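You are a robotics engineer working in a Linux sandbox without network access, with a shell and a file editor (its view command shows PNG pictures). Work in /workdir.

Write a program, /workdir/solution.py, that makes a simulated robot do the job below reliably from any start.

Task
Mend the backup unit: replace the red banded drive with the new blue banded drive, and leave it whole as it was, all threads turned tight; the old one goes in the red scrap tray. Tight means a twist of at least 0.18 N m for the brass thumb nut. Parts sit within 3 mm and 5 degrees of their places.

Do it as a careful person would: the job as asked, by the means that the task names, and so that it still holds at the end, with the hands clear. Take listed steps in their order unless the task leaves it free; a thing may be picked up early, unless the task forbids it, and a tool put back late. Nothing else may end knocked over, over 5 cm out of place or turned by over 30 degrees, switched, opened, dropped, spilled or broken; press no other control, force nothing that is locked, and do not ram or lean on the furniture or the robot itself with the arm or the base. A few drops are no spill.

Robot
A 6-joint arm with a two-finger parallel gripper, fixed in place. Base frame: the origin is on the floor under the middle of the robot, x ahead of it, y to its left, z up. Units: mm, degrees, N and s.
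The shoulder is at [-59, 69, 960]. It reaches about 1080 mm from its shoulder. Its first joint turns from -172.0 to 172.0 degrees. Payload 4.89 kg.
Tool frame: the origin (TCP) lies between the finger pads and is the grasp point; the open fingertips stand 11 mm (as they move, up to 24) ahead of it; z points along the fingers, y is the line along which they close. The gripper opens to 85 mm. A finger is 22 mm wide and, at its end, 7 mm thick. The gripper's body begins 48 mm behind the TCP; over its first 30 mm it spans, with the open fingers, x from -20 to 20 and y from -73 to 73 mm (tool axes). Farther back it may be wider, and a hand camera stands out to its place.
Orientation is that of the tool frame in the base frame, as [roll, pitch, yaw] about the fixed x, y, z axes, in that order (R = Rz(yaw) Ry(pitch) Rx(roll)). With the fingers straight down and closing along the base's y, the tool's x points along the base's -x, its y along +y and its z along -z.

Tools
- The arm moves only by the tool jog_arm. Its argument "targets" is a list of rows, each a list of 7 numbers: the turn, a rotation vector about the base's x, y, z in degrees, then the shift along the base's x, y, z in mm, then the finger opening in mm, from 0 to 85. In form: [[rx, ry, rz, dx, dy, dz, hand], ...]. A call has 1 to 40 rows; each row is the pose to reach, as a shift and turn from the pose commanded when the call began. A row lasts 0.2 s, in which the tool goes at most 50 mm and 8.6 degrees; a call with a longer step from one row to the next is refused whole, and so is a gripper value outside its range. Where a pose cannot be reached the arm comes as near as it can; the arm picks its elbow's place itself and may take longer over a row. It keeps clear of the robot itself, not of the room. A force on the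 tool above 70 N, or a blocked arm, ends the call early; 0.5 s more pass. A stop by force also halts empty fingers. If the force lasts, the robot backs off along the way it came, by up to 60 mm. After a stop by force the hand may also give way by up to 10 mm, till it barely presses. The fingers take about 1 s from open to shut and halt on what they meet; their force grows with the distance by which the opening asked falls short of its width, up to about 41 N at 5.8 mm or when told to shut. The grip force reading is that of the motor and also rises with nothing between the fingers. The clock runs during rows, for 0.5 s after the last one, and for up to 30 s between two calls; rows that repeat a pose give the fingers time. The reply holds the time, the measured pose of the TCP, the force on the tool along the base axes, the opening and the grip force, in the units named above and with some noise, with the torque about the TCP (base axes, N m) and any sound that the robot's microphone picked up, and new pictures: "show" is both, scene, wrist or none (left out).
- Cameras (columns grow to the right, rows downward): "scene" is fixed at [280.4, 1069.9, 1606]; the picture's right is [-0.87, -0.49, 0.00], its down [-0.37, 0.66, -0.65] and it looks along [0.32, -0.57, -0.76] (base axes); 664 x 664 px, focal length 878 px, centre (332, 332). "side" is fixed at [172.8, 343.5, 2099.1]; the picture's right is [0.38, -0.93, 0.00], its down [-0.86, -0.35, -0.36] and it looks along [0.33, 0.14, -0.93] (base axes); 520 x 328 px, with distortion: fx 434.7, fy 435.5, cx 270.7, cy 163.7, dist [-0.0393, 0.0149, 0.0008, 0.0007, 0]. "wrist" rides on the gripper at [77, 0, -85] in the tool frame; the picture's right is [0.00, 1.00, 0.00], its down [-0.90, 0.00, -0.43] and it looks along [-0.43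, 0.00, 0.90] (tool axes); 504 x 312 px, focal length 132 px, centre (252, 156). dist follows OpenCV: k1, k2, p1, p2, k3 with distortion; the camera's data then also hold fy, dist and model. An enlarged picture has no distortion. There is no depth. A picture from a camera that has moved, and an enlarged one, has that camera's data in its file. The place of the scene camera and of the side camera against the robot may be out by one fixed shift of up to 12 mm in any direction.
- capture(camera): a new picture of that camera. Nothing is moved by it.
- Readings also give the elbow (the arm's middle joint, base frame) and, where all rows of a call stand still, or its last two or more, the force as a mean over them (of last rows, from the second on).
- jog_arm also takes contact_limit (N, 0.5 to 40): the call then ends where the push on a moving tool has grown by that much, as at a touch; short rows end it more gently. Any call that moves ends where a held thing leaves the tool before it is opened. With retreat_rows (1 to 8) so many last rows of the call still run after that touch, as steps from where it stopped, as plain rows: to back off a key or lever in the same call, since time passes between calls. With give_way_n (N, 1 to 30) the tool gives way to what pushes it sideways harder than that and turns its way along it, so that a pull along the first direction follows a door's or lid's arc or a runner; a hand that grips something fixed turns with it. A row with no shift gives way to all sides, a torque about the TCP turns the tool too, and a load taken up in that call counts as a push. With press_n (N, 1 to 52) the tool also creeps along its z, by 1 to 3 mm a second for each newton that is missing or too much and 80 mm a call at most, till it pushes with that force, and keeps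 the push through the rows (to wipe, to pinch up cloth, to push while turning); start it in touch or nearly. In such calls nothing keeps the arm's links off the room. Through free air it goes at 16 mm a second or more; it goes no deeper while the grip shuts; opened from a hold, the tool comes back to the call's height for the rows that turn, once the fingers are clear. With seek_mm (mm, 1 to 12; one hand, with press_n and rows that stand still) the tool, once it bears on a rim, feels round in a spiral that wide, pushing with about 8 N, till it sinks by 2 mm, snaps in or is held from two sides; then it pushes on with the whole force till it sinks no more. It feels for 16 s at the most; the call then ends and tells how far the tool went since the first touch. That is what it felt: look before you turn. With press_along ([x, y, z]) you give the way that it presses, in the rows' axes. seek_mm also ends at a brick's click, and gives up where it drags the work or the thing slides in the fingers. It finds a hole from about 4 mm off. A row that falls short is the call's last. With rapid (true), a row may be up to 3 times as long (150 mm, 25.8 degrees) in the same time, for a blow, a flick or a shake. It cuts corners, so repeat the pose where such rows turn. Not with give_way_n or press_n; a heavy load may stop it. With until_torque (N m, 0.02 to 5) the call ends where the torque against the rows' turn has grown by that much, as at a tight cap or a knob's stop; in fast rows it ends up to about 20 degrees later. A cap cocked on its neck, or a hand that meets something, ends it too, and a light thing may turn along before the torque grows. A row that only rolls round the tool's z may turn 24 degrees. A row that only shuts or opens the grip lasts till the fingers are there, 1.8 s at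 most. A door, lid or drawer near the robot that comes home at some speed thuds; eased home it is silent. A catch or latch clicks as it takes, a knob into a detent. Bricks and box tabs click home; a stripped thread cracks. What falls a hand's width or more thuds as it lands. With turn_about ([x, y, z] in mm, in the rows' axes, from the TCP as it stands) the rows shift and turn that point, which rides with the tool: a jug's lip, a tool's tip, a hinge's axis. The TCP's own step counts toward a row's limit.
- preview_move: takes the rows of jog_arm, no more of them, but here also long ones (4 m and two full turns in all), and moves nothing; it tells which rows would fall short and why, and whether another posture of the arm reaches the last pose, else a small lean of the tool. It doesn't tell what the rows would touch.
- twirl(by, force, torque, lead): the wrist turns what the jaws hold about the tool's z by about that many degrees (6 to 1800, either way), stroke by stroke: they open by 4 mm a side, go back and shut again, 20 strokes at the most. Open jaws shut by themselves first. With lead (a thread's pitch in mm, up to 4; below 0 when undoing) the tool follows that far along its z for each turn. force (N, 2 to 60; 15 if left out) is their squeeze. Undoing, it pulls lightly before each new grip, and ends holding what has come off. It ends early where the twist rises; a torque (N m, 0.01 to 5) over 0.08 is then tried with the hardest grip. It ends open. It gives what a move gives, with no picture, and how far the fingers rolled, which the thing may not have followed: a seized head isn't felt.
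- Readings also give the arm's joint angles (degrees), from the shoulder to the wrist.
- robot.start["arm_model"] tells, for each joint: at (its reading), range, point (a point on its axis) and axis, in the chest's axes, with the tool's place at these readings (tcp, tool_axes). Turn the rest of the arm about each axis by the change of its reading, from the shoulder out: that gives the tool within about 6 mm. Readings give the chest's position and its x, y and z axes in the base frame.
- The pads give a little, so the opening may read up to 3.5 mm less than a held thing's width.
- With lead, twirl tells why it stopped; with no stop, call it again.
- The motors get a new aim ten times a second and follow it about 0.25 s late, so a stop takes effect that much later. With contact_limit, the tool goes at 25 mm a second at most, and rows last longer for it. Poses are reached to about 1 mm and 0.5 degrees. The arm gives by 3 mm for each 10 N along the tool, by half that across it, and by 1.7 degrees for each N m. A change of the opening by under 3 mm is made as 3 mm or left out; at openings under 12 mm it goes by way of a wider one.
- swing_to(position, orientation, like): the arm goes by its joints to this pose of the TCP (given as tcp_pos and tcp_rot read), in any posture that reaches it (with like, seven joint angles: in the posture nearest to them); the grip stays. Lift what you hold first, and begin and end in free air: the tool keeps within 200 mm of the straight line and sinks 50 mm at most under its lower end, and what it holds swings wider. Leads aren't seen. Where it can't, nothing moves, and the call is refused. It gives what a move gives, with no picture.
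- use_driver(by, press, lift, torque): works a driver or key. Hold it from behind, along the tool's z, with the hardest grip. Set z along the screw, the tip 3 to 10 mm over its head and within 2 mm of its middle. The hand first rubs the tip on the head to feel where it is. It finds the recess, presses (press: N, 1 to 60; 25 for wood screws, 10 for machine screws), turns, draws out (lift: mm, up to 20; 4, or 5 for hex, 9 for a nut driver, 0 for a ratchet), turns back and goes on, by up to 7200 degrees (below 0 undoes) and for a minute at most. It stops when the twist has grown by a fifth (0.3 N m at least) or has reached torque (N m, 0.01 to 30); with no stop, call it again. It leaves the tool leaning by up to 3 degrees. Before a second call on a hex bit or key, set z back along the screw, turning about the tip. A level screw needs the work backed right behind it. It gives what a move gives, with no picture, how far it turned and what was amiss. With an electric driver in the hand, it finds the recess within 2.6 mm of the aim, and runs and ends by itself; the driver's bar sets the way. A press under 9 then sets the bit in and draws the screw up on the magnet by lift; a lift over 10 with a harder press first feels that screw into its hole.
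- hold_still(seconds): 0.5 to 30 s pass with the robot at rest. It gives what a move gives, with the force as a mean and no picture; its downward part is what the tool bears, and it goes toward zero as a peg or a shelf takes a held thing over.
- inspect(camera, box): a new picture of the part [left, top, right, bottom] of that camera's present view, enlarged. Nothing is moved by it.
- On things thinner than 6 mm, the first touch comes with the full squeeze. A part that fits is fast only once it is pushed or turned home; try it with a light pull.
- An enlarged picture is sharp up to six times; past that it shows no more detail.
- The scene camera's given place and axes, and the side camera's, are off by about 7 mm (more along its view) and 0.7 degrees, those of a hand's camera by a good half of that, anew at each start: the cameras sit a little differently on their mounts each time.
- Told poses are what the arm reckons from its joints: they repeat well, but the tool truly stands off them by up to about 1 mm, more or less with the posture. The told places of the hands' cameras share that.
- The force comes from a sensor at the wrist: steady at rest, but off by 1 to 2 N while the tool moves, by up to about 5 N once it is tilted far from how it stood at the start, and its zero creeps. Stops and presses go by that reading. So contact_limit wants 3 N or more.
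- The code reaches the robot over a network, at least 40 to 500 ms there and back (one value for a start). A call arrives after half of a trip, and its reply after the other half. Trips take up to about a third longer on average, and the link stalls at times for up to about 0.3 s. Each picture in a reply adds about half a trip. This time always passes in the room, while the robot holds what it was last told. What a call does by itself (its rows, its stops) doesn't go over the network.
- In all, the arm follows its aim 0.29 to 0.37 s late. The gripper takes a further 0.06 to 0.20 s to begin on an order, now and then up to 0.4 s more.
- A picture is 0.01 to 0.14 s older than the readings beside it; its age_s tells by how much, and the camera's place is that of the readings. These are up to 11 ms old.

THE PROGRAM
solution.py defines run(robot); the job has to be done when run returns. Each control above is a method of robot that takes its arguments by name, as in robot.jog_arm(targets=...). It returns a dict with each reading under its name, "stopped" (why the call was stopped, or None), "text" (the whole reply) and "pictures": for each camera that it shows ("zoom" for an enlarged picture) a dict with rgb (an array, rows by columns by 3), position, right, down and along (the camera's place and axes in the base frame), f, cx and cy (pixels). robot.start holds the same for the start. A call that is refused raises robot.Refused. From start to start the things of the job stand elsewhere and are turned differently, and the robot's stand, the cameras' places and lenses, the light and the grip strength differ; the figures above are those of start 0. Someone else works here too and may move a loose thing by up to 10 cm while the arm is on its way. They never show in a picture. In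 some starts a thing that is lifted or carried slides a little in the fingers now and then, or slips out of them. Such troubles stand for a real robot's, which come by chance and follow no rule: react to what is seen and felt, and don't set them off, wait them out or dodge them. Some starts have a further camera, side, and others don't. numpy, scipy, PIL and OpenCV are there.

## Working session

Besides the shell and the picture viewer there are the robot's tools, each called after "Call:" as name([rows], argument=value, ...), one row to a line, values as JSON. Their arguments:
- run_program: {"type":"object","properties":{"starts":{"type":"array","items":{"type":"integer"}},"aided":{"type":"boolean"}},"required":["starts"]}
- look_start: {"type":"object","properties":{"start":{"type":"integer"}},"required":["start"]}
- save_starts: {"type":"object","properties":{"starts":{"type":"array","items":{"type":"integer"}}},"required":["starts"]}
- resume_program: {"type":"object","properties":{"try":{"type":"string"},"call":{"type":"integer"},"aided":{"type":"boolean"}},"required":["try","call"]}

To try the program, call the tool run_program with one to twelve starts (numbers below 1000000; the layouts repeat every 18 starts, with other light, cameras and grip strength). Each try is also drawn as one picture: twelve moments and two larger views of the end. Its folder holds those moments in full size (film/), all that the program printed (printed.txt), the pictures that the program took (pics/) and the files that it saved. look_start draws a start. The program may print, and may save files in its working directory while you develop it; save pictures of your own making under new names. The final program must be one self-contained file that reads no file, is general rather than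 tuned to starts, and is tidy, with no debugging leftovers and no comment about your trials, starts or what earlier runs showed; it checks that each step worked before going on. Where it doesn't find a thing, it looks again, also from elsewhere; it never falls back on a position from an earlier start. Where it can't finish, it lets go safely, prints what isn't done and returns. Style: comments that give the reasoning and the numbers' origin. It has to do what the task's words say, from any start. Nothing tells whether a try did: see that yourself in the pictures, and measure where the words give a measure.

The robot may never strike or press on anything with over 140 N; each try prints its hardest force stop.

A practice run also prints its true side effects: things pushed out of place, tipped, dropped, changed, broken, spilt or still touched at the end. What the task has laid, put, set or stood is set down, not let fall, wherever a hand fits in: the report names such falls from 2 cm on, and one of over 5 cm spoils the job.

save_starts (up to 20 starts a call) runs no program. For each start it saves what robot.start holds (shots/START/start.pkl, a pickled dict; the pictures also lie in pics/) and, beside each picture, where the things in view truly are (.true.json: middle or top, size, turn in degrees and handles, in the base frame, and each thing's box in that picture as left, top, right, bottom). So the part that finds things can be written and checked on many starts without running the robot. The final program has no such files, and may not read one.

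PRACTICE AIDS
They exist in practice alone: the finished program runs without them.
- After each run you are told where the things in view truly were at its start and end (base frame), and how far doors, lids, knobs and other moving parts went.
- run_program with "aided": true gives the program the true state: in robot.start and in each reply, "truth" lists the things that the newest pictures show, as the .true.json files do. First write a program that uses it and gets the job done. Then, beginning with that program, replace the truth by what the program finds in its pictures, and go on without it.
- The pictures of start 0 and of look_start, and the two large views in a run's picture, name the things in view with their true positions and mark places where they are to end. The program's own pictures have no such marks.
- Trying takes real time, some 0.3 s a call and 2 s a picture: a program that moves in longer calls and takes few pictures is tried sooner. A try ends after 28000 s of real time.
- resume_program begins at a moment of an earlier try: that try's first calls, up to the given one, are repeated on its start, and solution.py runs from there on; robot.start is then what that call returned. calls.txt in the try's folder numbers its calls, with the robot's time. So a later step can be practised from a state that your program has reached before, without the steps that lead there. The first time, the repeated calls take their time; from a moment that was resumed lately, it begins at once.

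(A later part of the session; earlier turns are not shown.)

```bash
cd /workdir; cat src/70_bench*
```

```text
# ---------------------------------------------------------------- handling parts

def eased(goals):
    """The goals, and dearer ones a little short of them, for where the hand would not fit."""
    return goals + [(goal.shifted(short * UP), cost + 8 + 2 * short) for goal, cost in goals for short in (5, 12)]


class Bench:
    """Finds, takes, carries and sets down parts."""

    def __init__(self, robot):
        self.robot, self.arm = robot, Arm(robot)
        self.eyes = Eyes(self.arm)
        self.nuts, self.lid, self.bar = [Nut(), Nut()], Lid(), Bar()
        self.old, self.new = Drive("red banded drive", redness, 76), Drive("blue banded drive", blueness, 36)
        self.fitted, self.tray = [Drive("fitted drive", blueness, 0) for _ in SLOTS], Tray()
        self.parts = [self.lid, self.bar, *self.nuts, self.old, self.new, *self.fitted, self.tray]
        self.unit = self.slot = self.stand = self.mat = None
        self.spots, self.viewpoints = {}, itertools.cycle((20, 70, 160, 115))
        self.tried = []   # the tool poses in which the present step has reached for a part

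    def z(self, height):
        """The height in the base frame of one in the unit's."""
        return self.unit.p[2] + height

    def travel(self, goal):
        """Moves the empty hand, with its lowest point 15 mm over the unit."""
        tools = self.arm.pose, *line(self.arm.pose, goal, 1000)
        self.arm.travel(goal, self.z(15) - min((hand_points(0) @ tool.R[2]).min() for tool in tools))

    def look_down(self, point, height, side=90):
        """Puts the camera over a point, with the TCP at a height in the unit's frame. The hand
        stays over the board and the mat in front of it, where nothing tall stands."""
        place = self.unit.inv()(point) - 65 * bearing(side)
        place = np.clip(place, (-300, BACK + 60, height), (300, 300, height))
        self.travel(self.arm.within_reach(self.unit * Pose(place, hand(side))))

    # Finding a part that was moved or has fallen.

    def locate(self, part):
        part.pose = part.pose or self.search(part)
        return part.pose

    def search(self, part):
        """Looks for a part round its last place, then all over the bench. Each place is
        seen from three sides, since the unit may hide the part and glare may bleach it."""
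        last = part.last or self.unit

        def distance(point):
            return np.linalg.norm((point - last.p)[:2])

        first = self.unit(np.clip(self.unit.inv()(last.p), (-280, -20, 0), (280, 300, 0)))
        places = sorted(self.unit(grid(range(-280, 281, 140), (-20, 180), (0,))), key=distance)
        seen, done = [], []

        def is_new(guess):
            x, y, z = self.unit.inv()(guess(part.mark))
            on_bench = abs(x) < 380 and BACK + 20 < y < 340 and MAT - 12 < z < 70
            axis = part.mark_axis or 0
            examined = any(np.linalg.norm(guess(part.mark) - other(part.mark)) < 8
                           and abs(guess.R[:, axis] @ other.R[:, axis]) > np.cos(np.radians(12)) for other in done)
            return on_bench and not examined and not self.is_other(part, guess)

        for place, offset in itertools.product([first] + places, ((-80, 50, 0), (80, 50, 0), (0, -70, 0))):
            self.look_down(place + self.unit.R @ offset, 110)
            view = self.eyes.look(place + (MAT + 40) * UP, 170)
            latest = view, self.marks(view, part)
            guesses = [guess for earlier in seen[-4:] for guess in sightings(*zip(earlier, latest), part)]
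            seen.append(latest)
            guesses.sort(key=lambda guess: round(distance(guess(part.mark)) / 20))
            for guess in itertools.islice(filter(is_new, [last] * (len(seen) == 4) + guesses), 2):
                done.append(guess)
                pose = self.examine(part, guess)
                if pose:
                    return max(part.twins(pose), key=lambda twin: np.trace(last.R.T @ twin.R))
        raise Unfinished(f"the {part.name} is not to be found")

    def marks(self, view, part):
        """The patches of a view that may be the part's: as they are, and with the other things of
        its colour blanked out with 4 mm to spare, down to 26 mm, under which a drive is grey."""
        mask = np.uint8(part.mask(view.rgb))
        whole = view.patches(mask, 40)
        for other in self.parts:
            if other.pose and other.colour is part.colour:
                points = np.maximum(other.corners(Pose()), (-np.inf, -np.inf, -26))
                outline = view.project(other.pose(corners(points.min(0) - 4, points.max(0) + 4)))
                cv2.fillConvexPoly(mask, cv2.convexHull(np.int32(outline)), 0)
        # The part may touch the yellow line on the mat, which a disc of 8 mm does not fit into.
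        size = round(8 * view.f / (view.pose.p[2] - self.z(MAT)))
        disc = cv2.getStructuringElement(cv2.MORPH_ELLIPSE, (size, size))
        stout = cv2.morphologyEx(cv2.morphologyEx(mask, cv2.MORPH_CLOSE, disc), cv2.MORPH_OPEN, disc)
        return whole + view.patches(mask, 40) + view.patches(stout, 40) + part.lettering(view, disc)

    def examine(self, part, guess):
        """The part's pose from two close looks at what may be the part, or None. The looks are
        from other sides each time, so that a mistake is not made twice."""
        views, aside = [], 48 * bearing(self.unit.yaw + next(self.viewpoints))
        for place in (guess.p + aside, guess.p - aside):
            self.look_down(place, max(guess.p[2] - self.z(0) + 70, 40))
            views.append(self.eyes.look(guess(part.mark), part.size))
        pose, share = identify(views, part, guess, self.unit)
        # It must rest on something, and not be a thing that is known already. With all its
        # turns to choose from, a shape finds chance edges for up to 0.55 of its outline.
        bulk = part.bulk(pose)
        rests = distances(bulk, self.obstacles(part)).min() < 9 and bulk[:, 2].min() > self.z(MAT - 5)
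        return pose if share > 0.62 and rests and not self.is_other(part, pose) else None

    def is_other(self, part, pose):
        """True if what seems to be the part lies within a known part of its kind."""
        return any(distances(pose([part.mark]), [(other.pose, box) for box in other.solids])[0] < 3
                   for other in self.parts if other.pose and type(other) is type(part))

    # Choosing a grip.

    def obstacles(self, part):
        """What the hand must keep off while it handles a part, as (pose, box); the mat first."""
        boxes = [((-600, -600, MAT), (600, BACK, 120)), ((-80, -48, MAT), (80, 48, BASE_TOP))]
        boxes += [((x - 4, -4, BASE_TOP), (x + 4, 4, STUD_TIP)) for x in (-STUD, STUD)]
        # Low brackets hold the unit's corners.
        boxes += [((x - 15, y - 15, MAT), (x + 15, y + 15, BOARD + 8)) for x, y in corners((-73, -41), (73, 41))]
        things = floors(self.unit) + [(self.unit, box) for box in boxes]
        things += [(other.pose, box) for other in self.parts if other.pose and other is not part
                   for box in other.solids]
        if self.stand:
            things.append((self.stand, ((-11, -41, -100), (11, 41, -70))))
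        return things

    def cost(self, part, grip, tool, things):
        """What speaks against holding a part with the tool so: leaning (more so with the camera
        underneath), turning the wrist, lack of room or reach, and having tried much the same before.
        Infinite where the hand does not fit, or where the arm could not lift the part free."""
        arm, lean = self.arm, 180 - tool.tilt
        lifted = tool.shifted(part.free_at * UP)
        if lean > 55 or not (arm.reaches(tool) and arm.reaches(lifted)):
            return np.inf
        points = np.concatenate([hand_points(grip.width), hand_points(grip.opening)])
        room, low = distances(tool(points), things), points[:, 2] > grip.pads[2] - 8
        # The wrist's joints are about 60 mm in radius.
        tips, rest = room[low].min(), min(room[~low].min(), distances(arm.wrist_joints(tool), things).min() - 60)
        if tips < -1.5 or rest < 2:
            return np.inf
        # Axes within 22 degrees count as the same: the closing line alone, and all three.
        cosines = [np.sum(tool.R * other.R, 0) for other in self.tried if np.linalg.norm(tool.p - other.p) < 25]
        alike = sum(3 * (abs(c[1]) > 0.93) + 5 * (c.min() > 0.93) for c in cosines)
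        (stretch, roll), present = arm.posture(lifted), arm.posture(arm.pose)[1]
        return (lean / 8 + max(lean - 45, 0) + 3 * max(-tool.R[2, 0], 0) + abs(roll - present) / 150 + alike
                + max(4 - tips, 0) + 3 * max(-tips, 0) + max(10 - rest, 0) + max(stretch + 8 - arm.span, 0))

    def choose(self, part, pose, grips, goals):
        """The cheapest (grip, goal) from lists of (grip, cost) and (goal, cost), or None.
        Turning the part from its present pose costs a little too."""
        things, best, least = self.obstacles(part), None, np.inf
        goals = [(goal, cost + np.linalg.norm(turn_vector(goal.R @ pose.R.T)) / 60) for goal, cost in goals]
        for (grip, first), (goal, second) in itertools.product(sorted(grips, key=lambda grip: grip[1]), goals):
            if first + second < least:
                total = first + second + self.cost(part, grip, part.let_down(grip, goal)[-1], things)
                if total < least:
                    best, least = (grip, goal), total
        return best

    # Taking and carrying.

    def fetch(self, part, goals):
        """Takes a part so that it can be brought to one of the goals. One that has fallen may
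        first have to be set down another way up."""
        for _ in range(4):
            if self.take(part, goals):
                return
            self.park()
        raise Mishap(f"the {part.name} cannot be turned the right way up")

    def take(self, part, goals):
        """Grips a part, wherever it now is, and lifts it; True if the grip suits a goal."""
        arm = self.arm
        pose = self.locate(part)
        part.pose, part.last = None, pose   # if anything goes wrong it has to be sought anew
        things = self.obstacles(part)
        grips = [(grip, cost + self.cost(part, grip, grip.tool(pose), things)) for grip, cost in part.grips(pose)]
        # A grip across the 10 mm of bar or drive serves only to lay them flat.
        direct = self.choose(part, pose, [(grip, cost) for grip, cost in grips if grip.width > 10], goals)
        plan = direct or self.choose(part, pose, grips, eased(self.rests(part)))
        if not plan or part.misses == 3:
            part.misses = 0
            self.drag(part, pose)
            raise Mishap(f"the open hand could not get at the {part.name}")
        grip = plan[0]
        part.misses += 1
        self.tried.append(grip.tool(pose))
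        pose = self.approach(part, pose, grip)
        tool = grip.tool(pose)
        arm.go(grip.hover(pose, 22))
        if not arm.feel(tool, 8):
            raise Mishap(f"the fingers met something beside the {part.name}")
        # The pads square the part and bring it to their middle; along them it stays as seen.
        offset = (arm.pose.inv() * tool).p * (1, 0, 1)
        arm.grip(0)
        if abs(arm.width - grip.width) > 3:
            raise Mishap(f"the fingers did not close on the {part.name}")
        part.misses = 0
        self.lift(part, Grip(grip.held.shifted(offset), grip.width))
        return bool(direct)

    def drag(self, part, pose):
        """Draws a part to where it can be gripped, with the shut fingertips pressed on its top:
        under 10 N the rubber holds it much better than the floor does."""
        arm, things, bulk = self.arm, self.obstacles(part), part.bulk(pose)
        grips, shut = part.grips(pose)[::7], Grip(Pose(), 0)
        # No point of it may be drawn into something, or deeper than it seems to be already.
        least = np.minimum(distances(bulk + 3 * UP, things), 0) - 1.5

        def hardship(shift):
            if any(np.any(distances(bulk + 3 * UP + k * shift, things) < least) for k in (0.25, 0.5, 0.75, 1)):
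                return np.inf
            costs = [cost + self.cost(part, grip, grip.tool(pose.shifted(shift)), things) for grip, cost in grips]
            # Where no grip is in sight it is drawn into the open, and may settle another way there.
            room = min(distances(bulk + shift, things[1:]).min(), 50)
            return np.linalg.norm(shift) / 20 + min([*costs, 200 - room])

        def awkwardness(tool):
            return sum(self.cost(part, shut, tool.shifted(k * shift), things) for k in (0, 0.5, 1))

        shift = min((length * bearing(way) for length, way in grid((20, 40, 70, 110), range(0, 360, 30))), key=hardship)
        top = max(bulk, key=lambda point: point[2] - np.linalg.norm((point - bulk.mean(0))[:2]) / 2)
        tool = min((poke(top, hand(*turns)) for turns in grid(range(0, 360, 30), range(-45, 46, 15))), key=awkwardness)
        if hardship(shift) + awkwardness(tool) == np.inf:
            return
        arm.opening = 0
        self.tried.append(tool)
        self.travel(tool.shifted(20 * UP))
        if not arm.feel(tool.shifted(-10 * UP), 4, step=2.5):
            start = arm.pose
            arm.follow([start] * 4 + line(start, start.shifted(shift), 5), press_n=10, press_along=[0, 0, -1])
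            part.last = pose.shifted(arm.pose.p - start.p)
        arm.go(arm.pose.shifted(25 * UP))

    def approach(self, part, pose, grip):
        """Brings the open hand over a part and returns the part's pose. It is looked at twice
        on the way down, since it may have been moved."""
        arm, tool = self.arm, grip.hover(pose, 40)
        arm.opening = grip.opening
        # Down to 105 mm over the mat, the fingertips pass above the tallest parked part.
        self.travel(arm.within_reach(tool.shifted(max(self.z(MAT + 105) - tool.p[2], 0) * UP)))
        tip = 0 if part.lies_level(pose) else 3
        for height in (25, None):
            pose = self.eyes.confirm(part, pose, (3, 3, 1, tip, tip, 3), around(6, 1.0), hidden=0.15)
            if not pose:
                raise Mishap(f"the {part.name} is not where it was")
            if height and not arm.feel(grip.hover(pose, height), 8):
                raise Mishap(f"the hand met something over the {part.name}")
        return pose

    def lift(self, part, grip):
        """Draws the gripped part straight up until it is free."""
        arm, start = self.arm, self.arm.pose
        arm.load, arm.hold = part, grip
        part.pose, part.last = None, arm.load_pose
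        if not any(arm.feel(start.shifted(part.free_at * UP), part.pull) for _ in range(2)):
            arm.feel(start, 6)
            self.release(None)
            raise Mishap(f"the {part.name} does not come free")
        self.eyes.in_hand()

    def route(self, goal):
        """Level poses 16 mm apart, from the tool's to over the goal. The load leaves and meets
        the board from the front, and is turned and taken across in the lane: what slips out
        there knocks nothing over and is easily picked up."""
        arm = self.arm
        stops = [arm.pose, goal.shifted((arm.pose.p[2] - goal.p[2]) * UP)]
        if np.linalg.norm(stops[0].p - stops[1].p) > 130:
            backs = [self.unit.inv()(arm.load.corners(tool * arm.hold.held))[:, 1].min() for tool in stops]
            stops[1:1] = [tool.shifted((LANE - back) * self.unit.R[:, 1]) for tool, back in zip(stops, backs)]
        return [arm.pose, *(tool for start, end in zip(stops, stops[1:]) if np.any(start.p != end.p)
                            for tool in arm.way(start, end, 16))]

    def carry(self, goal):
        """Takes the load over a pose of the tool, no higher than it must be, so that a part that
        slips out does not fall far: 15 mm over all that is within 13 mm of hand or load."""
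        arm, part, frame = self.arm, self.arm.load, self.unit.inv()
        boxes = np.array([(frame * pose)(corners(*box)) for pose, box in self.obstacles(part)])
        low, high = boxes.min(1)[:, None], boxes.max(1)[:, None]
        body = np.concatenate([hand_points(arm.hold.width), part.bulk(arm.hold.held)])
        joint = 60 * vec((0, 0, -1), (1, 0, -0.5), (-1, 0, -0.5), (0, 1, -0.5), (0, -1, -0.5))

        def height(tool):
            points = frame(np.concatenate([tool(body), *(arm.wrist_joints(tool)[:, None] + joint)]))
            near = np.all((points > low - 13) & (points < high + 13) | (False, False, True), axis=2)
            return tool.p[2] + (high - points)[near, 2].max() + 15

        path = self.route(goal)
        # Twice, as a raised pose may have to be drawn in towards the robot.
        for _ in range(2):
            # The arm cuts corners, so it rises a step early and sinks a step late.
            heights = maximum_filter1d([height(tool) for tool in path], 3)
            path = [arm.within_reach(tool.shifted((z - tool.p[2]) * UP)) for tool, z in zip(path, heights)]
        arm.go(*path)

    def bring(self, goals, lowest):
        """Carries the load over the best of the goals, which is returned, and lowers it gently
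        until its origin is at the height `lowest` or 12 mm over the goal, or until it bears."""
        arm, part = self.arm, self.arm.load
        plan = self.choose(part, arm.load_pose, [(arm.hold, 0)], goals)
        if not plan:
            raise Mishap(f"the {part.name} cannot be brought to its place as it is held")
        target = plan[1]
        self.carry(arm.hold.tool(target))
        arm.feel(arm.hold.tool(target).shifted(max(lowest - target.p[2], 12) * UP), 6)
        return target

    # Setting down.

    def touch_down(self, target, guided=0):
        """Lowers the load straight down until it bears; returns how far over the target it
        then is. The force reading drifts in motion, so an early stop is tried again. Under
        the height `guided` the load rubs on slot or studs, and may be pushed harder."""
        arm = self.arm

        def over():
            return arm.load_pose.p[2] - target.p[2]

        for _ in range(4):
            before = over()
            limit = 10 if arm.load_pose.p[2] < guided else 4
            arm.feel(arm.pose.shifted(-(before + 5) * UP), limit, step=2.5)
            if over() < 2.5:
                break
            if before - over() < 1.5:
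                self.eyes.in_hand()   # it may have slid down between the pads
                break
        return over()

    def release(self, pose):
        """Lets go of the load, which stands in this pose if that is known, and draws the hand up."""
        arm, part = self.arm, self.arm.load
        part.pose, part.last = pose, arm.load_pose
        arm.grip(arm.hold.opening)
        arm.go(arm.hold.hover(part.last, 45))

    def set_down(self, goals):
        """Sets the load down on a floor."""
        arm, part = self.arm, self.arm.load
        target = self.bring(eased(goals), 0)
        if self.touch_down(target) > 4:
            raise Mishap(f"something lies where the {part.name} is to go")
        way = part.let_down(arm.hold, arm.load_pose)
        if len(way) > 1:
            arm.follow(way, contact_limit=20)
        stays = part.lies_level(target) and target in dict(goals)
        self.release(target.shifted((arm.load_pose.p - target.p) * (1, 1, 0)) if stays else None)

    def claim_spot(self, part, wish):
        """Gives the part a spot on the bare mat near a wish, with 12 mm of room all round, or
        with 36 mm for the hand where that can be had."""
        plan, bare = self.mat
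        rows, columns = np.indices(bare.shape)
        points = plan.frame(np.dstack([columns - plan.n, rows - plan.n, 0 * rows]) * plan.step)
        half = np.ceil(vec(*part.footprint) / plan.step).astype(int)
        room = cv2.distanceTransform(np.pad(bare, 1), cv2.DIST_L2, 5)[1:-1, 1:-1] * plan.step
        room = cv2.erode(room, np.ones(2 * half[::-1] + 1, np.uint8))
        # The upright hand reaches about 70 mm past the arm's span; 30 of them are kept in store.
        usable = (room > 12) & (np.linalg.norm((points - self.arm.base)[..., :2], axis=2) < self.arm.span + 40)
        score = 1000 * usable + np.minimum(room, 36) - np.linalg.norm(points - wish, axis=2) / 2
        row, column = np.unravel_index(np.argmax(score), bare.shape)
        cv2.rectangle(bare, (column, row) - half, (column, row) + half, 0, -1)
        self.spots[part] = points[row, column]

    def rests(self, part):
        """The goals for setting a part down on its spot on the mat."""
        return part.rests(self.spots[part], self.unit)

    def park(self):
        """Sets the load down on its spot; as it hangs, if the hand can turn it no other way."""
        arm, part = self.arm, self.arm.load
        hanging = [(part.standing(self.spots[part], turn(yaw * UP) @ arm.load_pose.R), 80) for yaw in range(0, 360, 90)]
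        try:
            self.set_down(self.rests(part) + hanging)
        except Mishap:
            if arm.load:   # the spot is at fault: the next attempt takes another
                self.claim_spot(part, self.spots[part])
            raise

    def seat(self, goals, mouth):
        """Puts the load over the studs or into its slot, which it meets with its origin at
        the height `mouth` in the unit's frame. Returns the goal that it has reached."""
        arm, part, mouth = self.arm, self.arm.load, self.z(mouth)
        target = self.bring(goals, mouth + 12)
        if arm.load_pose.p[2] > mouth + 18:
            raise Mishap(f"something is in the way of the {part.name}")
        for _ in range(3):
            self.eyes.in_hand()
            arm.settle(arm.hold.tool(target).shifted((mouth + 2.5 - target.p[2]) * UP))
            for _ in range(3):
                if self.touch_down(target, mouth - 6) < 2.5:
                    return target
                if not self.work_in():
                    break
            arm.feel(arm.pose.shifted((mouth + 8 - arm.load_pose.p[2]) * UP), 12)
        raise Mishap(f"the {part.name} does not go into its place")

    def work_in(self):
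        """The load stands on a stud's tip or on the slot's rim. Pressed on with about 7 N, it
        is slid round in widening circles and rocked a little, until it drops; True then."""
        arm = self.arm
        start = sent = arm.pose
        for k in range(30):
            tool = start.shifted((0.6 + 0.06 * k) * bearing(55 * k) - 2.2 * UP)
            tool = tool.turned(0.8 * np.sin(2.3 * k) * UP, arm.load_pose.p)
            arm.follow([tool], origin=sent)
            sent, dropped = tool, arm.pose.p[2] < start.p[2] - 1.4
            if dropped:
                break
        arm.follow([arm.pose], origin=sent)   # takes the strain off
        return dropped
```

```bash
cd /workdir; grep -vE '^(> twist|   < twist)' runs/031_start166/log.txt | sed 's/ rv\[[^]]*\]//g; s/  */ /g' | cut -c1-170 | awk '/refit_nut/{f=1} f' | head -110
```

```text
> refit_nut thumb nut [62.0]
> take thumb nut []
 < choose w26 goal [564.6 766.1 899.9] yaw 90.0 tilt 0.0 tool -10@-90
 #340 t696.4 [344.3 797. 934.2] [179.9, 10.0, -89.8] F [0.6 0.4 0.6] Mz 0.04 w 44.5 
 #341 t698.8 [344.7 797.3 845.4] [179.9, 9.9, -90.3] F [0.1 0.4 1. ] Mz 0.03 w 44.5 
 fit54 share 1.00 moved [-0.3 -1.2 -0.5] -> [344.1 798.5 760. ] yaw 90.0 tilt 0.0 (0.1s)
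 < confirm [344.1 798.5 760. ] yaw 90.0 tilt 0.0 TRUE 
 #344 t703.0 [343.9 795.3 793.2] [-180.0, 10.3, -89.8] F [0.1 0.1 0.8] Mz 0.02 w 44.5 
 fit55 share 1.00 moved [-0.1 0.1 -0.1] -> [344. 798.7 759.8] yaw 90.0 tilt 0.0 (0.1s)
 < confirm [344. 798.7 759.8] yaw 90.0 tilt 0.0 TRUE 
 #347 t705.4 [344.3 796.2 789.7] [179.8, 9.8, -90.3] F [ 0. -0.1 0.6] Mz 0.01 w 44.5 
 #348 t707.1 [344.4 796.2 768.4] [-179.7, 10.1, -89.8] F [0.5 0.4 0.8] Mz 0.05 w 44.5 
 #349 t708.6 [344.3 796.2 768.7] [-179.7, 10.1, -89.8] F [0.4 0.3 0.8] Mz 0.04 w 25.9 
> lift thumb nut []
 #350 t710.1 [344.2 795.7 784.2] [-179.7, 10.1, -89.8] F [ 0. 0.2 -0.5] Mz 0.03 w 25.9 
 fit56 share 0.75 moved [ 2.8 0.2 -2.4] -> [2.5 0.2 4.5] yaw 0.0 tilt 2.4 (0.3s)
 < in_hand held [-3.2 0.2 11.7] at [344.1 801. 773.3] yaw 90.2 tilt 2.4 TRUE 
> seat thumb nut [12.0]
> bring thumb nut [917.5]
 < choose w26 goal [564.6 766.1 899.9] yaw 90.0 tilt 0.0 tool -8@-90
 #353 t716.7 [564. 761.2 931.2] [-180.0, 7.7, -89.9] F [ 0. 0.3 -0.1] Mz -0.01 w 25.9 
 #354 t717.6 [565.2 761.9 929.3] [-180.0, 7.7, -89.9] F [-0.7 0.2 0.8] Mz 0.00 w 25.9 
 fit57 share 0.74 moved [-0.2 -0. 0.2] -> [2.5 0.2 4.5] yaw 0.0 tilt 0.5 (0.2s)
 < in_hand held [-3.1 0.2 11.5] at [565. 766.6 918.1] yaw 90.1 tilt 0.5 TRUE 
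 #357 t720.1 [564.7 760.8 918.6] [-179.8, 8.2, -90.4] F [ 0.4 -0.4 0.2] Mz 0.03 w 25.9 
 #358 t721.2 [565.1 761.6 918.6] [179.7, 8.3, -90.0] F [0.2 0.1 0.4] Mz 0.02 w 25.9 
> touch_down thumb nut [899.5]
 #359 t722.9 [565.1 761.8 913.7] [179.7, 8.4, -90.0] F [0.1 0.2 1.2] Mz 0.01 w 25.9 stopped in row 6: the force on the tool 
 #360 t724.2 [565.1 761.7 913.7] [179.7, 8.4, -90.0] F [0.1 0.5 1.6] Mz 0.01 w 25.9 stopped in row 3: the force on the tool 
 fit58 share 0.73 moved [ 0.6 0. -0.5] -> [3. 0.2 4. ] yaw 0.0 tilt 1.1 (0.2s)
 < in_hand held [-3.6 0.2 12.1] at [564.8 767. 902.3] yaw 90.0 tilt 1.1 TRUE 
 < touch_down 2.43
> release thumb nut []
 #363 t726.9 [565.1 761.7 913.7] [179.7, 8.4, -90.0] F [0. 0.2 0.6] Mz 0.02 w 34.0 
 #364 t728.2 [565.2 761.2 958.5] [179.7, 8.4, -90.0] F [0. 0. 0.2] Mz 0.01 w 34.0 
 #365 t730.2 [561.3 761.8 934.8] [179.9, 19.9, -125.1] F [-0.1 0.3 0.7] Mz 0.01 w 38.0 
> nut_height thumb nut [62.0]
 fit59 share 0.12 moved [ 0.8 -0.9 -6.1] -> [565.4 765.2 890.4] yaw 90.0 tilt 0.0 (0.1s)
 < confirm None TRUE 
!! Mishap the thumb nut is not on its stud
> clear_hand []
 #368 t732.8 [561.4 761.8 934.8] [179.9, 19.8, -125.0] F [-0.3 0.3 0.8] Mz 0.00 w 52.0 
 #369 t733.9 [561.5 761.8 938.8] [179.9, 19.8, -125.0] F [-0.3 0.7 0.1] Mz -0.03 w 52.0 
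> refit_nut thumb nut [62.0]
> search thumb nut []
 #370 t736.4 [ 579.5 685.9 1003. ] [-179.8, 0.0, 179.8] F [ 0.2 -0.2 0.1] Mz 0.00 w 52.0 
 #373 t739.1 [ 514.1 739.4 1003.6] [-179.8, 0.1, 179.9] F [-0.2 -0.6 0.2] Mz 0.02 w 52.0 
> examine thumb nut []
 #376 t741.8 [586.1 705.2 965.5] [179.8, 0.1, 179.8] F [-0.3 0.3 0.6] Mz 0.02 w 52.0 
 #379 t744.3 [617.7 680.3 964.7] [-179.8, -0.1, 180.0] F [ 0.2 0.3 -0.1] Mz 0.02 w 52.0 
 ident60 share 0.58 moved [-0. 3.7 -2.4] -> [576.6 745.6 893.1] yaw -8.4 tilt 54.5 (2.9s)
 < examine None TRUE 
> examine thumb nut []
 #382 t750.0 [577.9 714.3 958.5] [179.7, 0.0, -180.0] F [-0.3 -0.6 0.2] Mz -0.01 w 52.0 
 #385 t752.5 [637.5 666.1 957.4] [-179.8, -0.2, 180.0] F [ 0.3 -0.4 0.2] Mz 0.01 w 52.0 
 ident61 share 0.49 moved [-3.2 4.1 -2.3] -> [580.3 747.5 885.6] yaw -6.1 tilt 52.8 (3.0s)
 < examine None TRUE 
 #388 t758.0 [ 616.7 666.6 1003.7] [179.7, 0.1, 180.0] F [ 0.3 -0.5 -0.2] Mz 0.00 w 52.0 
> examine thumb nut []
 #391 t760.7 [574.4 722.8 944.3] [-179.7, 0.3, 180.0] F [-0.2 -0.1 0.3] Mz 0.01 w 52.0 
 #394 t763.4 [641.1 670.7 942.8] [-179.8, -0.2, -180.0] F [-0.3 -0.7 -0.2] Mz 0.02 w 52.0 
 ident62 share 0.46 moved [-7.4 -8.2 5.8] -> [578.5 742.1 879.4] yaw 97.6 tilt 17.5 (3.3s)
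 < examine None TRUE 
> examine thumb nut []
 #397 t769.3 [612.2 678.4 984.9] [179.7, 0.0, 180.0] F [ 0.1 0. -0.2] Mz 0.00 w 52.0 
 #400 t771.6 [589.7 694.7 984.8] [179.7, 0.0, 180.0] F [ 0.2 -0.1 0.5] Mz 0.00 w 52.0 
 ident63 share 0.56 moved [ -1.8 1.6 -13.9] -> [572.2 737.2 900.7] yaw 153.0 tilt 42.0 (2.7s)
 < examine None TRUE 
 #403 t776.8 [ 599.3 623.8 1003.1] [-179.8, -0.2, 180.0] F [0.2 0.3 0.1] Mz -0.01 w 52.0 
> examine thumb nut []
 #406 t779.5 [568.3 720.1 963.3] [-179.8, -0.1, 180.0] F [ 0.1 -0.7 0.3] Mz 0.01 w 52.0 
 #409 t781.8 [601.7 694.8 963.6] [179.7, 0.0, -180.0] F [-0.2 -0.4 0.1] Mz 0.01 w 52.0 
 ident64 share 0.27 moved [ 2.8 -14.6 -0.3] -> [567.4 751.5 893.2] yaw 144.9 tilt 90.0 (2.6s)
 < examine None TRUE 
> examine thumb nut []
 #412 t786.6 [572.8 712. 975.7] [-179.6, 0.3, 180.0] F [ 0.3 -0.6 0.3] Mz 0.03 w 52.0 
 #415 t789.1 [633.2 664.6 976. ] [179.7, 0.0, -180.0] F [-0.1 -0.2 0.7] Mz 0.02 w 52.0 
 ident65 share 0.57 moved [ 0.7 7.3 -13.6] -> [576.7 745.7 892.3] yaw -9.0 tilt 55.7 (3.5s)
 < examine None TRUE 
 #418 t795.3 [ 552.1 714.9 1003.7] [179.8, 0.0, -179.9] F [ 0.8 -0.5 -0.2] Mz 0.01 w 52.0 
> examine thumb nut []
 #421 t797.9 [577. 717.6 950.7] [-179.7, -0.2, 180.0] F [0. 0.2 0.4] Mz 0.03 w 52.0 
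 #424 t800.6 [644.9 665.6 950.5] [-179.8, -0.2, 180.0] F [ 0.1 -0.3 -0.1] Mz 0.02 w 52.0 
 ident66 share 0.45 moved [-5.5 -2.9 0.7] -> [582.7 740.7 881.6] yaw -94.0 tilt 0.0 (3.4s)
 < examine None TRUE 
 #427 t806.4 [ 644.8 638.8 1003.8] [179.7, 0.0, 180.0] F [ 0.1 0.1 -0.2] Mz 0.03 w 52.0 
> examine thumb nut []
 #430 t809.2 [615.2 693.8 934.9] [179.9, 0.4, -179.9] F [ 0.1 -0.2 0.9] Mz 0.01 w 52.0 
 #433 t811.5 [594.8 711.5 934. ] [-179.8, -0.2, -179.9] F [ 0.4 -0.4 0. ] Mz 0.01 w 52.0 
 ident67 share 0.46 moved [ 7.1 -6.7 -6.1] -> [592.4 755.7 858.4] yaw -107.3 tilt 22.0 (2.6s)
 < examine None TRUE 
> examine thumb nut []
 #436 t816.4 [586.6 717.3 933.7] [179.7, -0.1, 180.0] F [ 0.2 -0.8 -0.3] Mz 0.02 w 52.0 
 #439 t818.6 [619.2 692.2 933.1] [-179.6, 0.2, -180.0] F [-0.2 0. 0.1] Mz 0.03 w 52.0 
 ident68 share 0.42 moved [ 4.3 -12.4 -7.2] -> [591.3 754.3 850.7] yaw -175.6 tilt 41.8 (3.4s)
 < examine None TRUE 
 #442 t824.8 [ 560.3 708.5 1004. ] [-180.0, 0.0, -180.0] F [ 0.4 -0.6 -0.1] Mz 0.01 w 52.0 
> examine thumb nut []
 #445 t827.3 [592.4 712.3 933.4] [-180.0, -0.1, -180.0] F [ 0.4 -0.4 0.3] Mz 0.02 w 52.0 
 #448 t829.8 [651.7 665.5 933.7] [179.9, -0.1, -180.0] F [-0.2 0. 0.1] Mz 0.03 w 52.0 
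 ident69 share 0.32 moved [-0.7 -3.3 -7.5] -> [606.7 748.9 831.2] yaw -129.5 tilt 49.9 (2.8s)
 < examine None TRUE 
> examine thumb nut []
 #451 t835.0 [592.6 713.3 933.2] [-180.0, 0.0, -180.0] F [ 0.1 -0.8 -0.5] Mz 0.03 w 52.0 
 #454 t837.5 [645.3 670.2 933.6] [-180.0, -0.1, -180.0] F [0.3 0.1 0.2] Mz 0.01 w 52.0 
 ident70 share 0.35 moved [ -0.2 0.6 -13.6] -> [615.2 755.4 808.9] yaw 81.3 tilt 96.2 (2.9s)
 < examine None TRUE 
 #457 t843.5 [ 497.3 749.6 1003.7] [-180.0, 0.0, -180.0] F [ 0.2 -0.4 0.1] Mz 0.02 w 52.0 
 #460 t846.3 [ 588.2 690.3 1003.6] [179.9, -0.1, -180.0] F [ 0. -0.2 0. ] Mz 0.02 w 52.0 
 #463 t849.5 [ 398.8 623.5 1003.5] [179.9, 0.0, -180.0] F [ 0.8 -0.3 0.6] Mz 0.01 w 52.0 
```

```bash
cd /workdir; ls runs/031_start166 | head -30; ls runs/031_start166/f05[4-9]* runs/031_start166/f060*; ls runs/031_start166/pics | sed -n '1,400p' | tr '\n' ' ' | cut -c1-2500; cat dev/lib.py | head -60; cat src/10_sizes.py
```

```text
calls.txt
f001.pkl
f001_0.jpg
f002.pkl
f002_0.jpg
f003.pkl
f003_0.jpg
f004.pkl
f004_0.jpg
f005.pkl
f005_0.jpg
f006.pkl
f006_0.jpg
f007.pkl
f007_0.jpg
f008.pkl
f008_0.jpg
f009.pkl
f009_0.jpg
f010.pkl
f010_0.jpg
f011.pkl
f011_0.jpg
f012.pkl
f012_0.jpg
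f013.pkl
f013_0.jpg
f014.pkl
f014_0.jpg
f015.pkl
runs/031_start166/f054.pkl
runs/031_start166/f054_0.jpg
runs/031_start166/f055.pkl
runs/031_start166/f055_0.jpg
runs/031_start166/f056.pkl
runs/031_start166/f056_0.jpg
runs/031_start166/f057.pkl
runs/031_start166/f057_0.jpg
runs/031_start166/f058.pkl
runs/031_start166/f058_0.jpg
runs/031_start166/f059.pkl
runs/031_start166/f059_0.jpg
runs/031_start166/f060.pkl
runs/031_start166/f060_0.jpg
runs/031_start166/f060_1.jpg
000_scene.json 000_scene.png 000_side.json 000_side.png 000_wrist.json 000_wrist.png 003_zoom.json 003_zoom.png 007_zoom.json 007_zoom.png 009_wrist.json 009_wrist.png 013_zoom.json 013_zoom.png 015_zoom.json 015_zoom.png 018_zoom.json 018_zoom.png 021_zoom.json 021_zoom.png 024_zoom.json 024_zoom.png 027_zoom.json 027_zoom.png 030_zoom.json 030_zoom.png 033_zoom.json 033_zoom.png 037_zoom.json 037_zoom.png 039_zoom.json 039_zoom.png 043_zoom.json 043_zoom.png 045_zoom.json 045_zoom.png 050_zoom.json 050_zoom.png 113_zoom.json 113_zoom.png 124_zoom.json 124_zoom.png 155_zoom.json 155_zoom.png 165_zoom.json 165_zoom.png 168_zoom.json 168_zoom.png 175_zoom.json 175_zoom.png 179_zoom.json 179_zoom.png 182_zoom.json 182_zoom.png 185_zoom.json 185_zoom.png 188_zoom.json 188_zoom.png 192_zoom.json 192_zoom.png 195_zoom.json 195_zoom.png 201_zoom.json 201_zoom.png 212_zoom.json 212_zoom.png 215_zoom.json 215_zoom.png 222_zoom.json 222_zoom.png 231_zoom.json 231_zoom.png 234_zoom.json 234_zoom.png 239_zoom.json 239_zoom.png 242_zoom.json 242_zoom.png 248_zoom.json 248_zoom.png 260_zoom.json 260_zoom.png 265_zoom.json 265_zoom.png 268_zoom.json 268_zoom.png 274_zoom.json 274_zoom.png 280_zoom.json 280_zoom.png 284_zoom.json 284_zoom.png 287_zoom.json 287_zoom.png 290_zoom.json 290_zoom.png 293_zoom.json 293_zoom.png 296_zoom.json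 296_zoom.png 301_zoom.json 301_zoom.png 304_zoom.json 304_zoom.png 310_zoom.json 310_zoom.png 314_zoom.json 314_zoom.png 337_zoom.json 337_zoom.png 341_zoom.json 341_zoom.png 347_zoom.json 347_zoom.png 351_zoom.json 351_zoom.png 359_zoom.json 359_zoom.png 364_zoom.json 364_zoom.png 367_zoom.json 367_zoom.png 373_zoom.json 373_zoom.png 377_zoom.json 377_zoom.png 383_zoom.json 383_zoom.png 388_zoom.json 388_zoom.png 391_zoom.json 391_zoom.png 397_zoom.json 397_zoom.png 401_zoom.json 401_zoom.png 407_zoom.json 407_zoom.png 412_zoom.json 412_zoom.png 418_zoom.json 418_zoom.png 421_zoom.json 421_zoom.png 424_zoom.json 424_zoom.png 427_zoom.json 427_zoom.png 430_zoom.json 430_zoom.png 433_zoom.json 433_zoom.png 436_zoom.json 436_zoom.png 439_zoom.json 439_zoom.png 442_zoom.json 442_zoom.png 445_zoom.json 445_zoom.png 449_zoom.json 449_zoom.png 452_zoom.json 452_zoom.png 455_zoom.json 455_zoom.png 458_zoom.json 458_zoom.png 461_zoom.json 461_zoom.png 464_zoom.json 464_zoom.png 467_zoom.json 467_zoom.png 470_zoom.json 470_zoom.png 473_zoom.json 473_zoom.png 476_zoom.json 476_zoom.png 479_zoom.json 479_zoom.png 482_zoom.json 482_zoom.png 486_zoom.j
import glob, pickle, json, sys
for f in sorted(glob.glob('/workdir/src/*.py')): exec(compile(open(f).read(), f, 'exec'))
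np.set_printoptions(precision=2,suppress=True,linewidth=200)
def draw(view, shape, pose, img=None, col=(0,255,0), k=1):
    if img is None: img=cv2.resize(np.clip(view.rgb,0,255).astype(np.uint8)[:,:,::-1],None,fx=k,fy=k,interpolation=cv2.INTER_CUBIC)
    for g in shape(pose.inv()(view.pose.p)):
        for u in view.project(pose(g[0])):
            u=(u+0.5)*k-0.5
            if 0<=u[0]<img.shape[1]-1 and 0<=u[1]<img.shape[0]-1: img[int(round(u[1])),int(round(u[0]))]=col
    return img
def grid_(ims, cols, path):
    H=max(a.shape[0] for a in ims); W=max(a.shape[1] for a in ims); rows=(len(ims)+cols-1)//cols
    M=np.zeros((rows*H,cols*W,3),np.uint8)
    for i,a in enumerate(ims): M[i//cols*H:i//cols*H+a.shape[0], i%cols*W:i%cols*W+a.shape[1]]=a
    cv2.imwrite(path,M)
def loadpic(path):
    d=json.load(open(path[:-4]+'.json')); d={k:(np.array(v) if isinstance(v,list) else v) for k,v in d.items()}
    d['rgb']=cv2.imread(path)[:,:,::-1].copy(); return d
def searchpics(run, z=1088):
    out=[]
    for f in sorted(glob.glob(f'/workdir/runs/{run}/pics/*_zoom.json')):
        d=json.load(open(f))
        if abs(d['position'][2]-z)<6: out.append(f[:-5]+'.png')
    return out
def mkview(f):
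    d=loadpic(f); return View(d,told_camera(d),white_balance(d['rgb']))
def bgr(v): return v.rgb.clip(0,255).astype(np.uint8)[:,:,::-1].copy()
# ---------------------------------------------------------------- the unit's measures
# Measured on the work with the hand camera and by touch. The unit's frame has its origin
# midway between the tops of the tight nuts, y towards the robot and z up.

STUD = 62.0          # from the middle to either stud
STUD_TIP = -8.0
LID_TOP = -20.0      # the lid's plate; its handle reaches up to 0
BAR_TOP = -23.0
DRIVE_TOP = -33.0
BASE_TOP = -68.0     # the face with the slots
BOARD = -143.0       # the board that unit, tray and spare drive stand on
MAT = -153.0
BACK = -200.0        # behind this y stands the leaflet
LANE = 80.0          # from this y on, the mat along the board's front edge is kept clear
SLOTS = (-32.0, 0.0, 32.0)
PITCH = 1.0          # M6, right-handed
THREAD = 6.4         # how high a nut's top stands where its thread begins
NUT_OPENING = 38.0   # clears the nut by 6 mm a side, and the lid's handle
TIGHT = 0.18         # as the task asks
```

```bash
cd /workdir; cat src/40_parts.py
```

```text
# ---------------------------------------------------------------- the parts
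# A part's frame has its origin in the middle of its top face and z up. The fingers close
# along its y unless it has fallen over.

def bore_shape(eye):
    return [circle((0, 0, 0), 3.35, None, 32)]


def nut_top_shape(eye):
    return bore_shape(eye) + [circle((0, 0, 0), 12.05, None, 64)]


def nut_shape(eye):
    """A knurled head of 26 by 14 mm on a collar of 15.6 by 6 mm."""
    rise = normed(eye - Nut.middle)[2]
    groups = []
    if rise > 0.3:
        groups += nut_top_shape(eye)
    if rise < -0.3:
        groups += [circle((0, 0, -20), 3.35, None, 32), circle((0, 0, -20), 7.8, None, 40)]
    if rise < -0.8:
        groups += [circle((0, 0, -14), 12.6, None, 64)]
    elif rise < 0.7:
        groups += cylinder_outline(eye, 12.8, -14, 0)
    if abs(rise) < 0.3:
        groups += cylinder_outline(eye, 7.8, -20, -14)
    return groups


def lid_shape(eye):
    return ([circle((x, 0, 0), 4.0, None, 32) for x in (-STUD, STUD)]
            + box_outline(eye, *Lid.solids[1], darkness)
            + box_outline(eye, *Lid.solids[0], None, spacing=8, trim=10))


def bar_shape(eye):
    faces = [z for z, seen in ((0, eye[2] > 20), (-10, eye[2] < -30)) if seen]
    return ([circle((x, 0, z), 3.8, None, 32) for x in (-STUD, STUD) for z in faces]
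            + box_outline(eye, *Bar.solids[0], yellowness, spacing=3))


def faces_eye(eye):
    """True if a drive's broad face is seen at more than 17 degrees."""
    return abs(normed(eye - (0, 0, -60))[0]) > 0.3


def drive_shape(colour, eye):
    """The coloured band, the body, and the white label on the face that is seen."""
    above = np.maximum(eye, (-np.inf, -np.inf, -14))   # the body hides the band's underside
    groups = (box_outline(above, (-5, -35, -15), (5, 35, 0), colour, spacing=1.5)
              + box_outline(eye, *Drive.solids[0], None, spacing=3))
    if faces_eye(eye):
        face = np.copysign(5, eye[0])
        groups += box_outline(eye, (face, -30.2, -93.4), (face, 30.2, -19.3), brightness, spacing=3)
    return groups


def tray_shape(eye):
    return box_outline(eye, (-72, -58, -26), (72, 58, 0), redness, spacing=4, trim=6)


def fingertips(width):
    """How far the fingertips stand ahead of the TCP: they swing on 57 mm links, from 24 mm
    when shut to 11 mm when open."""
    return np.sqrt(57 ** 2 - max(width / 2 - 6.5, 0) ** 2) - 33


def finger_drop(R, up=UP):
    """How far the lowest corner of the fingers hangs under the point where the pads bear,
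    which is 8 mm behind the tips; the fingers are 22 mm wide."""
    return 8 * abs(up @ R[:, 2]) + 11 * abs(up @ R[:, 0])


def poke(point, R):
    """The pose in which the shut fingertips just touch a point from above."""
    return Pose(point + finger_drop(R) * UP - (fingertips(0) - 8) * R[:, 2], R)


class Grip:
    """A way to hold a part: the part's pose in the tool frame, the width held, and how much
    wider the fingers are opened. Over 8 mm wider they would rub on the tray's walls."""

    def __init__(self, held, width, spare=8):
        self.held, self.width = held, width
        self.opening = min(width + spare, 85)
        self.pads = vec(0, 0, fingertips(width) - 8)

    def tool(self, pose):
        """The tool's pose that goes with a pose of the part."""
        return pose * self.held.inv()

    def hover(self, pose, height):
        """Where the open fingers start down round the part: straight over it, or square to
        their closing line where that slopes."""
        tool = self.tool(pose)
        return tool.shifted(height * normed(UP - tool.R[2, 1] * tool.R[:, 1]))


class Part:
    """A loose part. Each kind has:

    solids         the boxes that it is made of
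    widths         its width along each axis that the fingers may close on, the best first
    middle         where the pads are to bear
    free_at, pull  how far it is lifted out of its place, and with how much force at most
    shape, agree   its outline, and the share of that which must be seen to trust a fit
    colour, mask   the colour patch by which it is sought
    mark, ...      that patch's middle and length, and the part's axis that it runs along
    upended        its pose about what is seen of that patch, if this can stand on end
    turns          the turns about that patch in which it may be lying
    size           how far it may reach from that patch
    footprint      half the room that it takes on the mat
    postures       (turn, cost) of the ways to set it down, in the unit's axes
    """

    pose = None   # None while it is in the fingers or lost
    last = None   # its pose when it was last seen or held
    misses = 0    # how often in a row the hand has reached for it in vain
    pull, gap, twin_cost, upended = 10, 1.5, 15, None
    postures = [((0, 0, 0), 0)]

    def play(self, eye):
        """How far it may be seen to have moved between the pads, where it can only slide and swivel."""
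        return 3, 0.5, 5, 0.5, 5, 0.5

    def lettering(self, view, disc):
        return []

    def corners(self, pose):
        return pose(np.concatenate([corners(*solid) for solid in self.solids]))

    def bulk(self, pose):
        """Points all through the part, under 12 mm apart."""
        return pose(np.concatenate([grid(*(np.linspace(a, b, (b - a) // 24 * 2 + 3) for a, b in zip(*solid)))
                                    for solid in self.solids]))

    def floor(self, pose):
        """A point and the normal of the plane that the fingers must stay `gap` mm over."""
        return self.corners(pose).min(0), UP

    def twins(self, pose):
        """The poses in which the part looks the same."""
        return [pose, pose * level((0, 0, 0), 180)]

    def lies_level(self, pose):
        return np.abs(self.twins(pose)[0].R[2]).max() > np.cos(np.radians(1))

    def goals(self, pose, cost=0):
        """(pose, cost) of the ways to fill a place; best the same way round as before."""
        return [(twin, cost + self.twin_cost * (k > 0)) for k, twin in enumerate(self.twins(pose))]

    def standing(self, place, R):
        """The pose with these axes in which the part stands centred on a place."""
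        points = self.corners(Pose(R=R))
        low, high = points.min(0), points.max(0)
        return Pose(place - np.append((low + high)[:2] / 2, low[2]), R)

    def rests(self, place, unit):
        """The goals for setting the part down on a place."""
        return [goal for rotvec, cost in self.postures
                for goal in self.goals(self.standing(place, unit.R @ turn(rotvec)), cost)]

    def grasp(self, pose, axis, lean):
        """The tool's pose for closing on the part along one of its axes."""
        across, width = pose.R[:, axis], self.widths[axis]
        R = hand(heading(across) + 90, lean)
        R = turn(swing(R[:, 1], across)) @ R
        pads, (floor, up) = pose(self.middle), self.floor(pose)
        drop = finger_drop(R, up) + (width / 2 + 7) * abs(across @ up)
        # A part on its edge is to be rolled, and must then reach the floor before the fingers do.
        gap = self.gap if width > 10 else 9
        pads += max(gap + drop - (pads - floor) @ up, 0) * up
        return Pose(pads - (fingertips(width) - 8) * R[:, 2], R)

    def grips(self, pose):
        """(grip, cost) of the ways to take the part when it lies so; best with the fingers wide."""
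        up = self.floor(pose)[1]
        tools = [(self.grasp(twin, axis, lean), width, rank) for twin in self.twins(pose)
                 for rank, (axis, width) in enumerate(self.widths.items()) if abs(twin.R[2, axis]) < 0.7
                 for lean in range(-45, 46, 5)]
        return [(Grip(tool.inv() * pose, width, spare), 12 * rank + cost)
                for tool, width, rank in tools for spare, cost in ((18, 0), (9, 3))
                if tool.R[:, 2] @ up < -0.64]   # within 50 degrees of square to the floor

    def let_down(self, grip, pose):
        """The tool's way from where the part first bears to where it is let go."""
        return [grip.tool(pose)]


class Nut(Part):
    name, threaded = "thumb nut", False
    solids = [((-13, -13, -14), (13, 13, 0)), ((-8, -8, -20), (8, 8, -14))]
    widths, middle, gap, free_at, twin_cost = {1: 26, 2: 20}, vec(0, 0, -9), 3, 16, 0
    shape, agree, colour = staticmethod(nut_shape), 0.65, staticmethod(yellowness)
    mark, mark_length, mark_axis, size, footprint = vec(0, 0, -7), 29, None, 35, (13, 13)
    # At 47 degrees it rests on the rims of head and collar.
    turns = [(180, 0, 0)] + [tilt * bearing(way) for tilt in (20, 47, 90) for way in range(0, 360, 20)]
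    # Turning it over takes two quarter turns, with a rest on its side between them.
    postures = [((0, 0, 0), 0), ((-90, 0, 0), 20), ((0, -90, 0), 22), ((0, 90, 0), 26), ((90, 0, 0), 26)]

    @staticmethod
    def mask(rgb):
        return (yellowness(rgb) > 0.22) & (redness(rgb) < 0.35)

    def play(self, eye):
        # One view hardly tells a shift from a drop, and within 32 degrees of face on no swivel shows.
        return 0.3, 0.5, 5, 0.5, 3 * (abs(normed(eye - self.middle)[2]) < 0.85), 0.1

    def twins(self, pose):
        # The first of them has its x level.
        level_x = pose * level((0, 0, 0), heading(pose.R[2]) + 90) if 1 < pose.tilt < 179 else pose
        return [level_x * level((0, 0, 0), yaw) for yaw in range(0, 360, 30)]


class Lid(Part):
    name = "lid"
    solids = [((-80, -48, -48), (80, 48, 0)), ((-23, -7, 0), (23, 7, 20))]
    widths, middle, free_at = {1: 14, 0: 46}, vec(0, 0, 9), 66
    shape, agree, colour = staticmethod(lid_shape), 0.45, staticmethod(darkness)
    mark, mark_length, mark_axis, size, footprint = vec(0, 0, 12), 48, 0, 100, (80, 48)
    turns = grid((-90, *range(-40, 41, 10), 90), range(-30, 31, 10), range(-12, 13, 4))

    @staticmethod
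    def mask(rgb):
        """The handle: narrow, and much darker than what is round it."""
        grey = rgb.max(-1)
        return grey < 0.55 * cv2.morphologyEx(grey, cv2.MORPH_CLOSE, np.ones((35, 35)))

    def floor(self, pose):
        return pose.p, pose.R[:, 2]


class Bar(Part):
    name = "clamp bar"
    solids = [((-72, -9, -10), (72, 9, 0))]
    widths, middle, free_at = {1: 18, 2: 10}, vec(0, 0, -5), 31
    shape, agree, colour = staticmethod(bar_shape), 0.55, staticmethod(yellowness)
    mask = staticmethod(Nut.mask)
    mark, mark_length, mark_axis, size, footprint = vec(0, 0, -5), 144, 0, 85, (72, 9)
    turns = grid((-30, 0, 30, 90), range(-9, 10, 3), range(-4, 5, 2))
    # From its side it is turned half way, and drops flat when it is let go.
    postures = [((0, 0, 0), 0), ((45, 0, 0), 20), ((-45, 0, 0), 20)]

    def twins(self, pose):
        return super().twins(pose) + super().twins(pose * Pose((0, 0, -10), turn([180, 0, 0])))


class Tray(Part):
    """It is never handled; the origin is level with its rim."""

    solids = [((-72, -58, -26), (72, 58, -22)),
              *(((x, -58, -26), (x + 3, 58, 0)) for x in (-72, 69)),
              *(((-72, y, -26), (72, y + 3, 0)) for y in (-58, 55))]
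    colour = staticmethod(redness)


class Drive(Part):
    solids = [((-5, -35, -100), (5, 35, 0))]
    widths, middle, pull, agree = {1: 70, 0: 10}, vec(0, 0, -20), 22, 0.4
    mark, mark_length, mark_axis, size, footprint = vec(0, 0, -6), 70, 1, 100, (50, 50)
    upended = Pose(-18 * UP, turn([90, 0, 0])) * Pose(-mark)   # mostly the band's upper half is seen
    turns = [turn_vector(turn(yaw * UP) @ turn([0, tip, 0]))
             for yaw in (-4, 0, 4) for tip in range(-180, 180, 6)]

    def __init__(self, name, colour, free_at):
        self.name, self.colour, self.free_at = name, colour, free_at
        self.shape = functools.partial(drive_shape, colour)

    def mask(self, rgb):
        return self.colour(rgb) > 0.33

    def lettering(self, view, disc):
        """Patches for the band where it lies on its own colour: there it shows only by its
        white letters, which are narrower than the disc and take up 30 of its 70 mm."""
        colour = self.colour(view.rgb)
        filled = cv2.morphologyEx(colour, cv2.MORPH_CLOSE, disc)
        letters = cv2.morphologyEx(np.uint8((filled > 0.33) & (colour < 0.65 * filled)), cv2.MORPH_CLOSE, disc)
        return [(area, middle, middle + (ends - middle) * 70 / 30) for area, middle, ends in view.patches(letters, 80)]

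    def play(self, eye):
        return super().play(eye) if faces_eye(eye) else (1, 0.5, 5, 0.5, 0, 0.5)   # edge on, no swivel shows

    def slanted(self, place, ways):
        """Goals for laying the drive flat on a place, with its foot towards one of the ways.
        The hand cannot lie that low, so the foot may have to be set down at a slant."""
        goals = []
        for way, slope in grid(ways, (0, 15, 30, 45, 60)):
            pose = Pose(R=turn(way * UP) @ turn([0, slope - 90, 0]))
            pose = pose.shifted(place + 50 * bearing(way) - pose([-5, 0, -100]))
            goals += [(twin, (slope / 15) ** 2) for twin in self.twins(pose)]
        return goals

    def rests(self, place, unit):
        """Flat, best with the foot away from the robot: the hand that is to raise it again leans
        towards its head. From its long edge it is turned half way, and drops flat when let go."""
        goals = []
        for way in unit.yaw + vec(0, 90, 180, 270):
            flat = turn(way * UP) @ turn([0, -90, 0])
            rolled = [(self.standing(place, flat @ turn(roll * UP)), 20) for roll in (45, 135, 225, 315)]
            goals += [(goal, cost + 30 * (bearing(way) @ place < 0))
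                      for goal, cost in self.slanted(place, [way]) + rolled]
        return goals

    def let_down(self, grip, pose):
        """From a slant the head is lowered round the foot, while the drive swivels between
        the pads, until the fingers are 3 mm over the floor."""
        tool = grip.tool(pose)
        foot = min(pose([[-5, 0, -100], [5, 0, -100]]), key=lambda edge: edge[2])
        pads = tool(grip.pads) - foot
        length, lowest = np.linalg.norm(pads), finger_drop(tool.R) + 3
        if pose.tilt < 20 or pads[2] < lowest + 2:
            return [tool]
        slopes = np.linspace(np.arcsin(pads[2] / length), np.arcsin(lowest / length), 18)
        return [tool.shifted(length * (np.sin(s) * UP + np.cos(s) * bearing(heading(pads))) - pads)
                for s in slopes]
```

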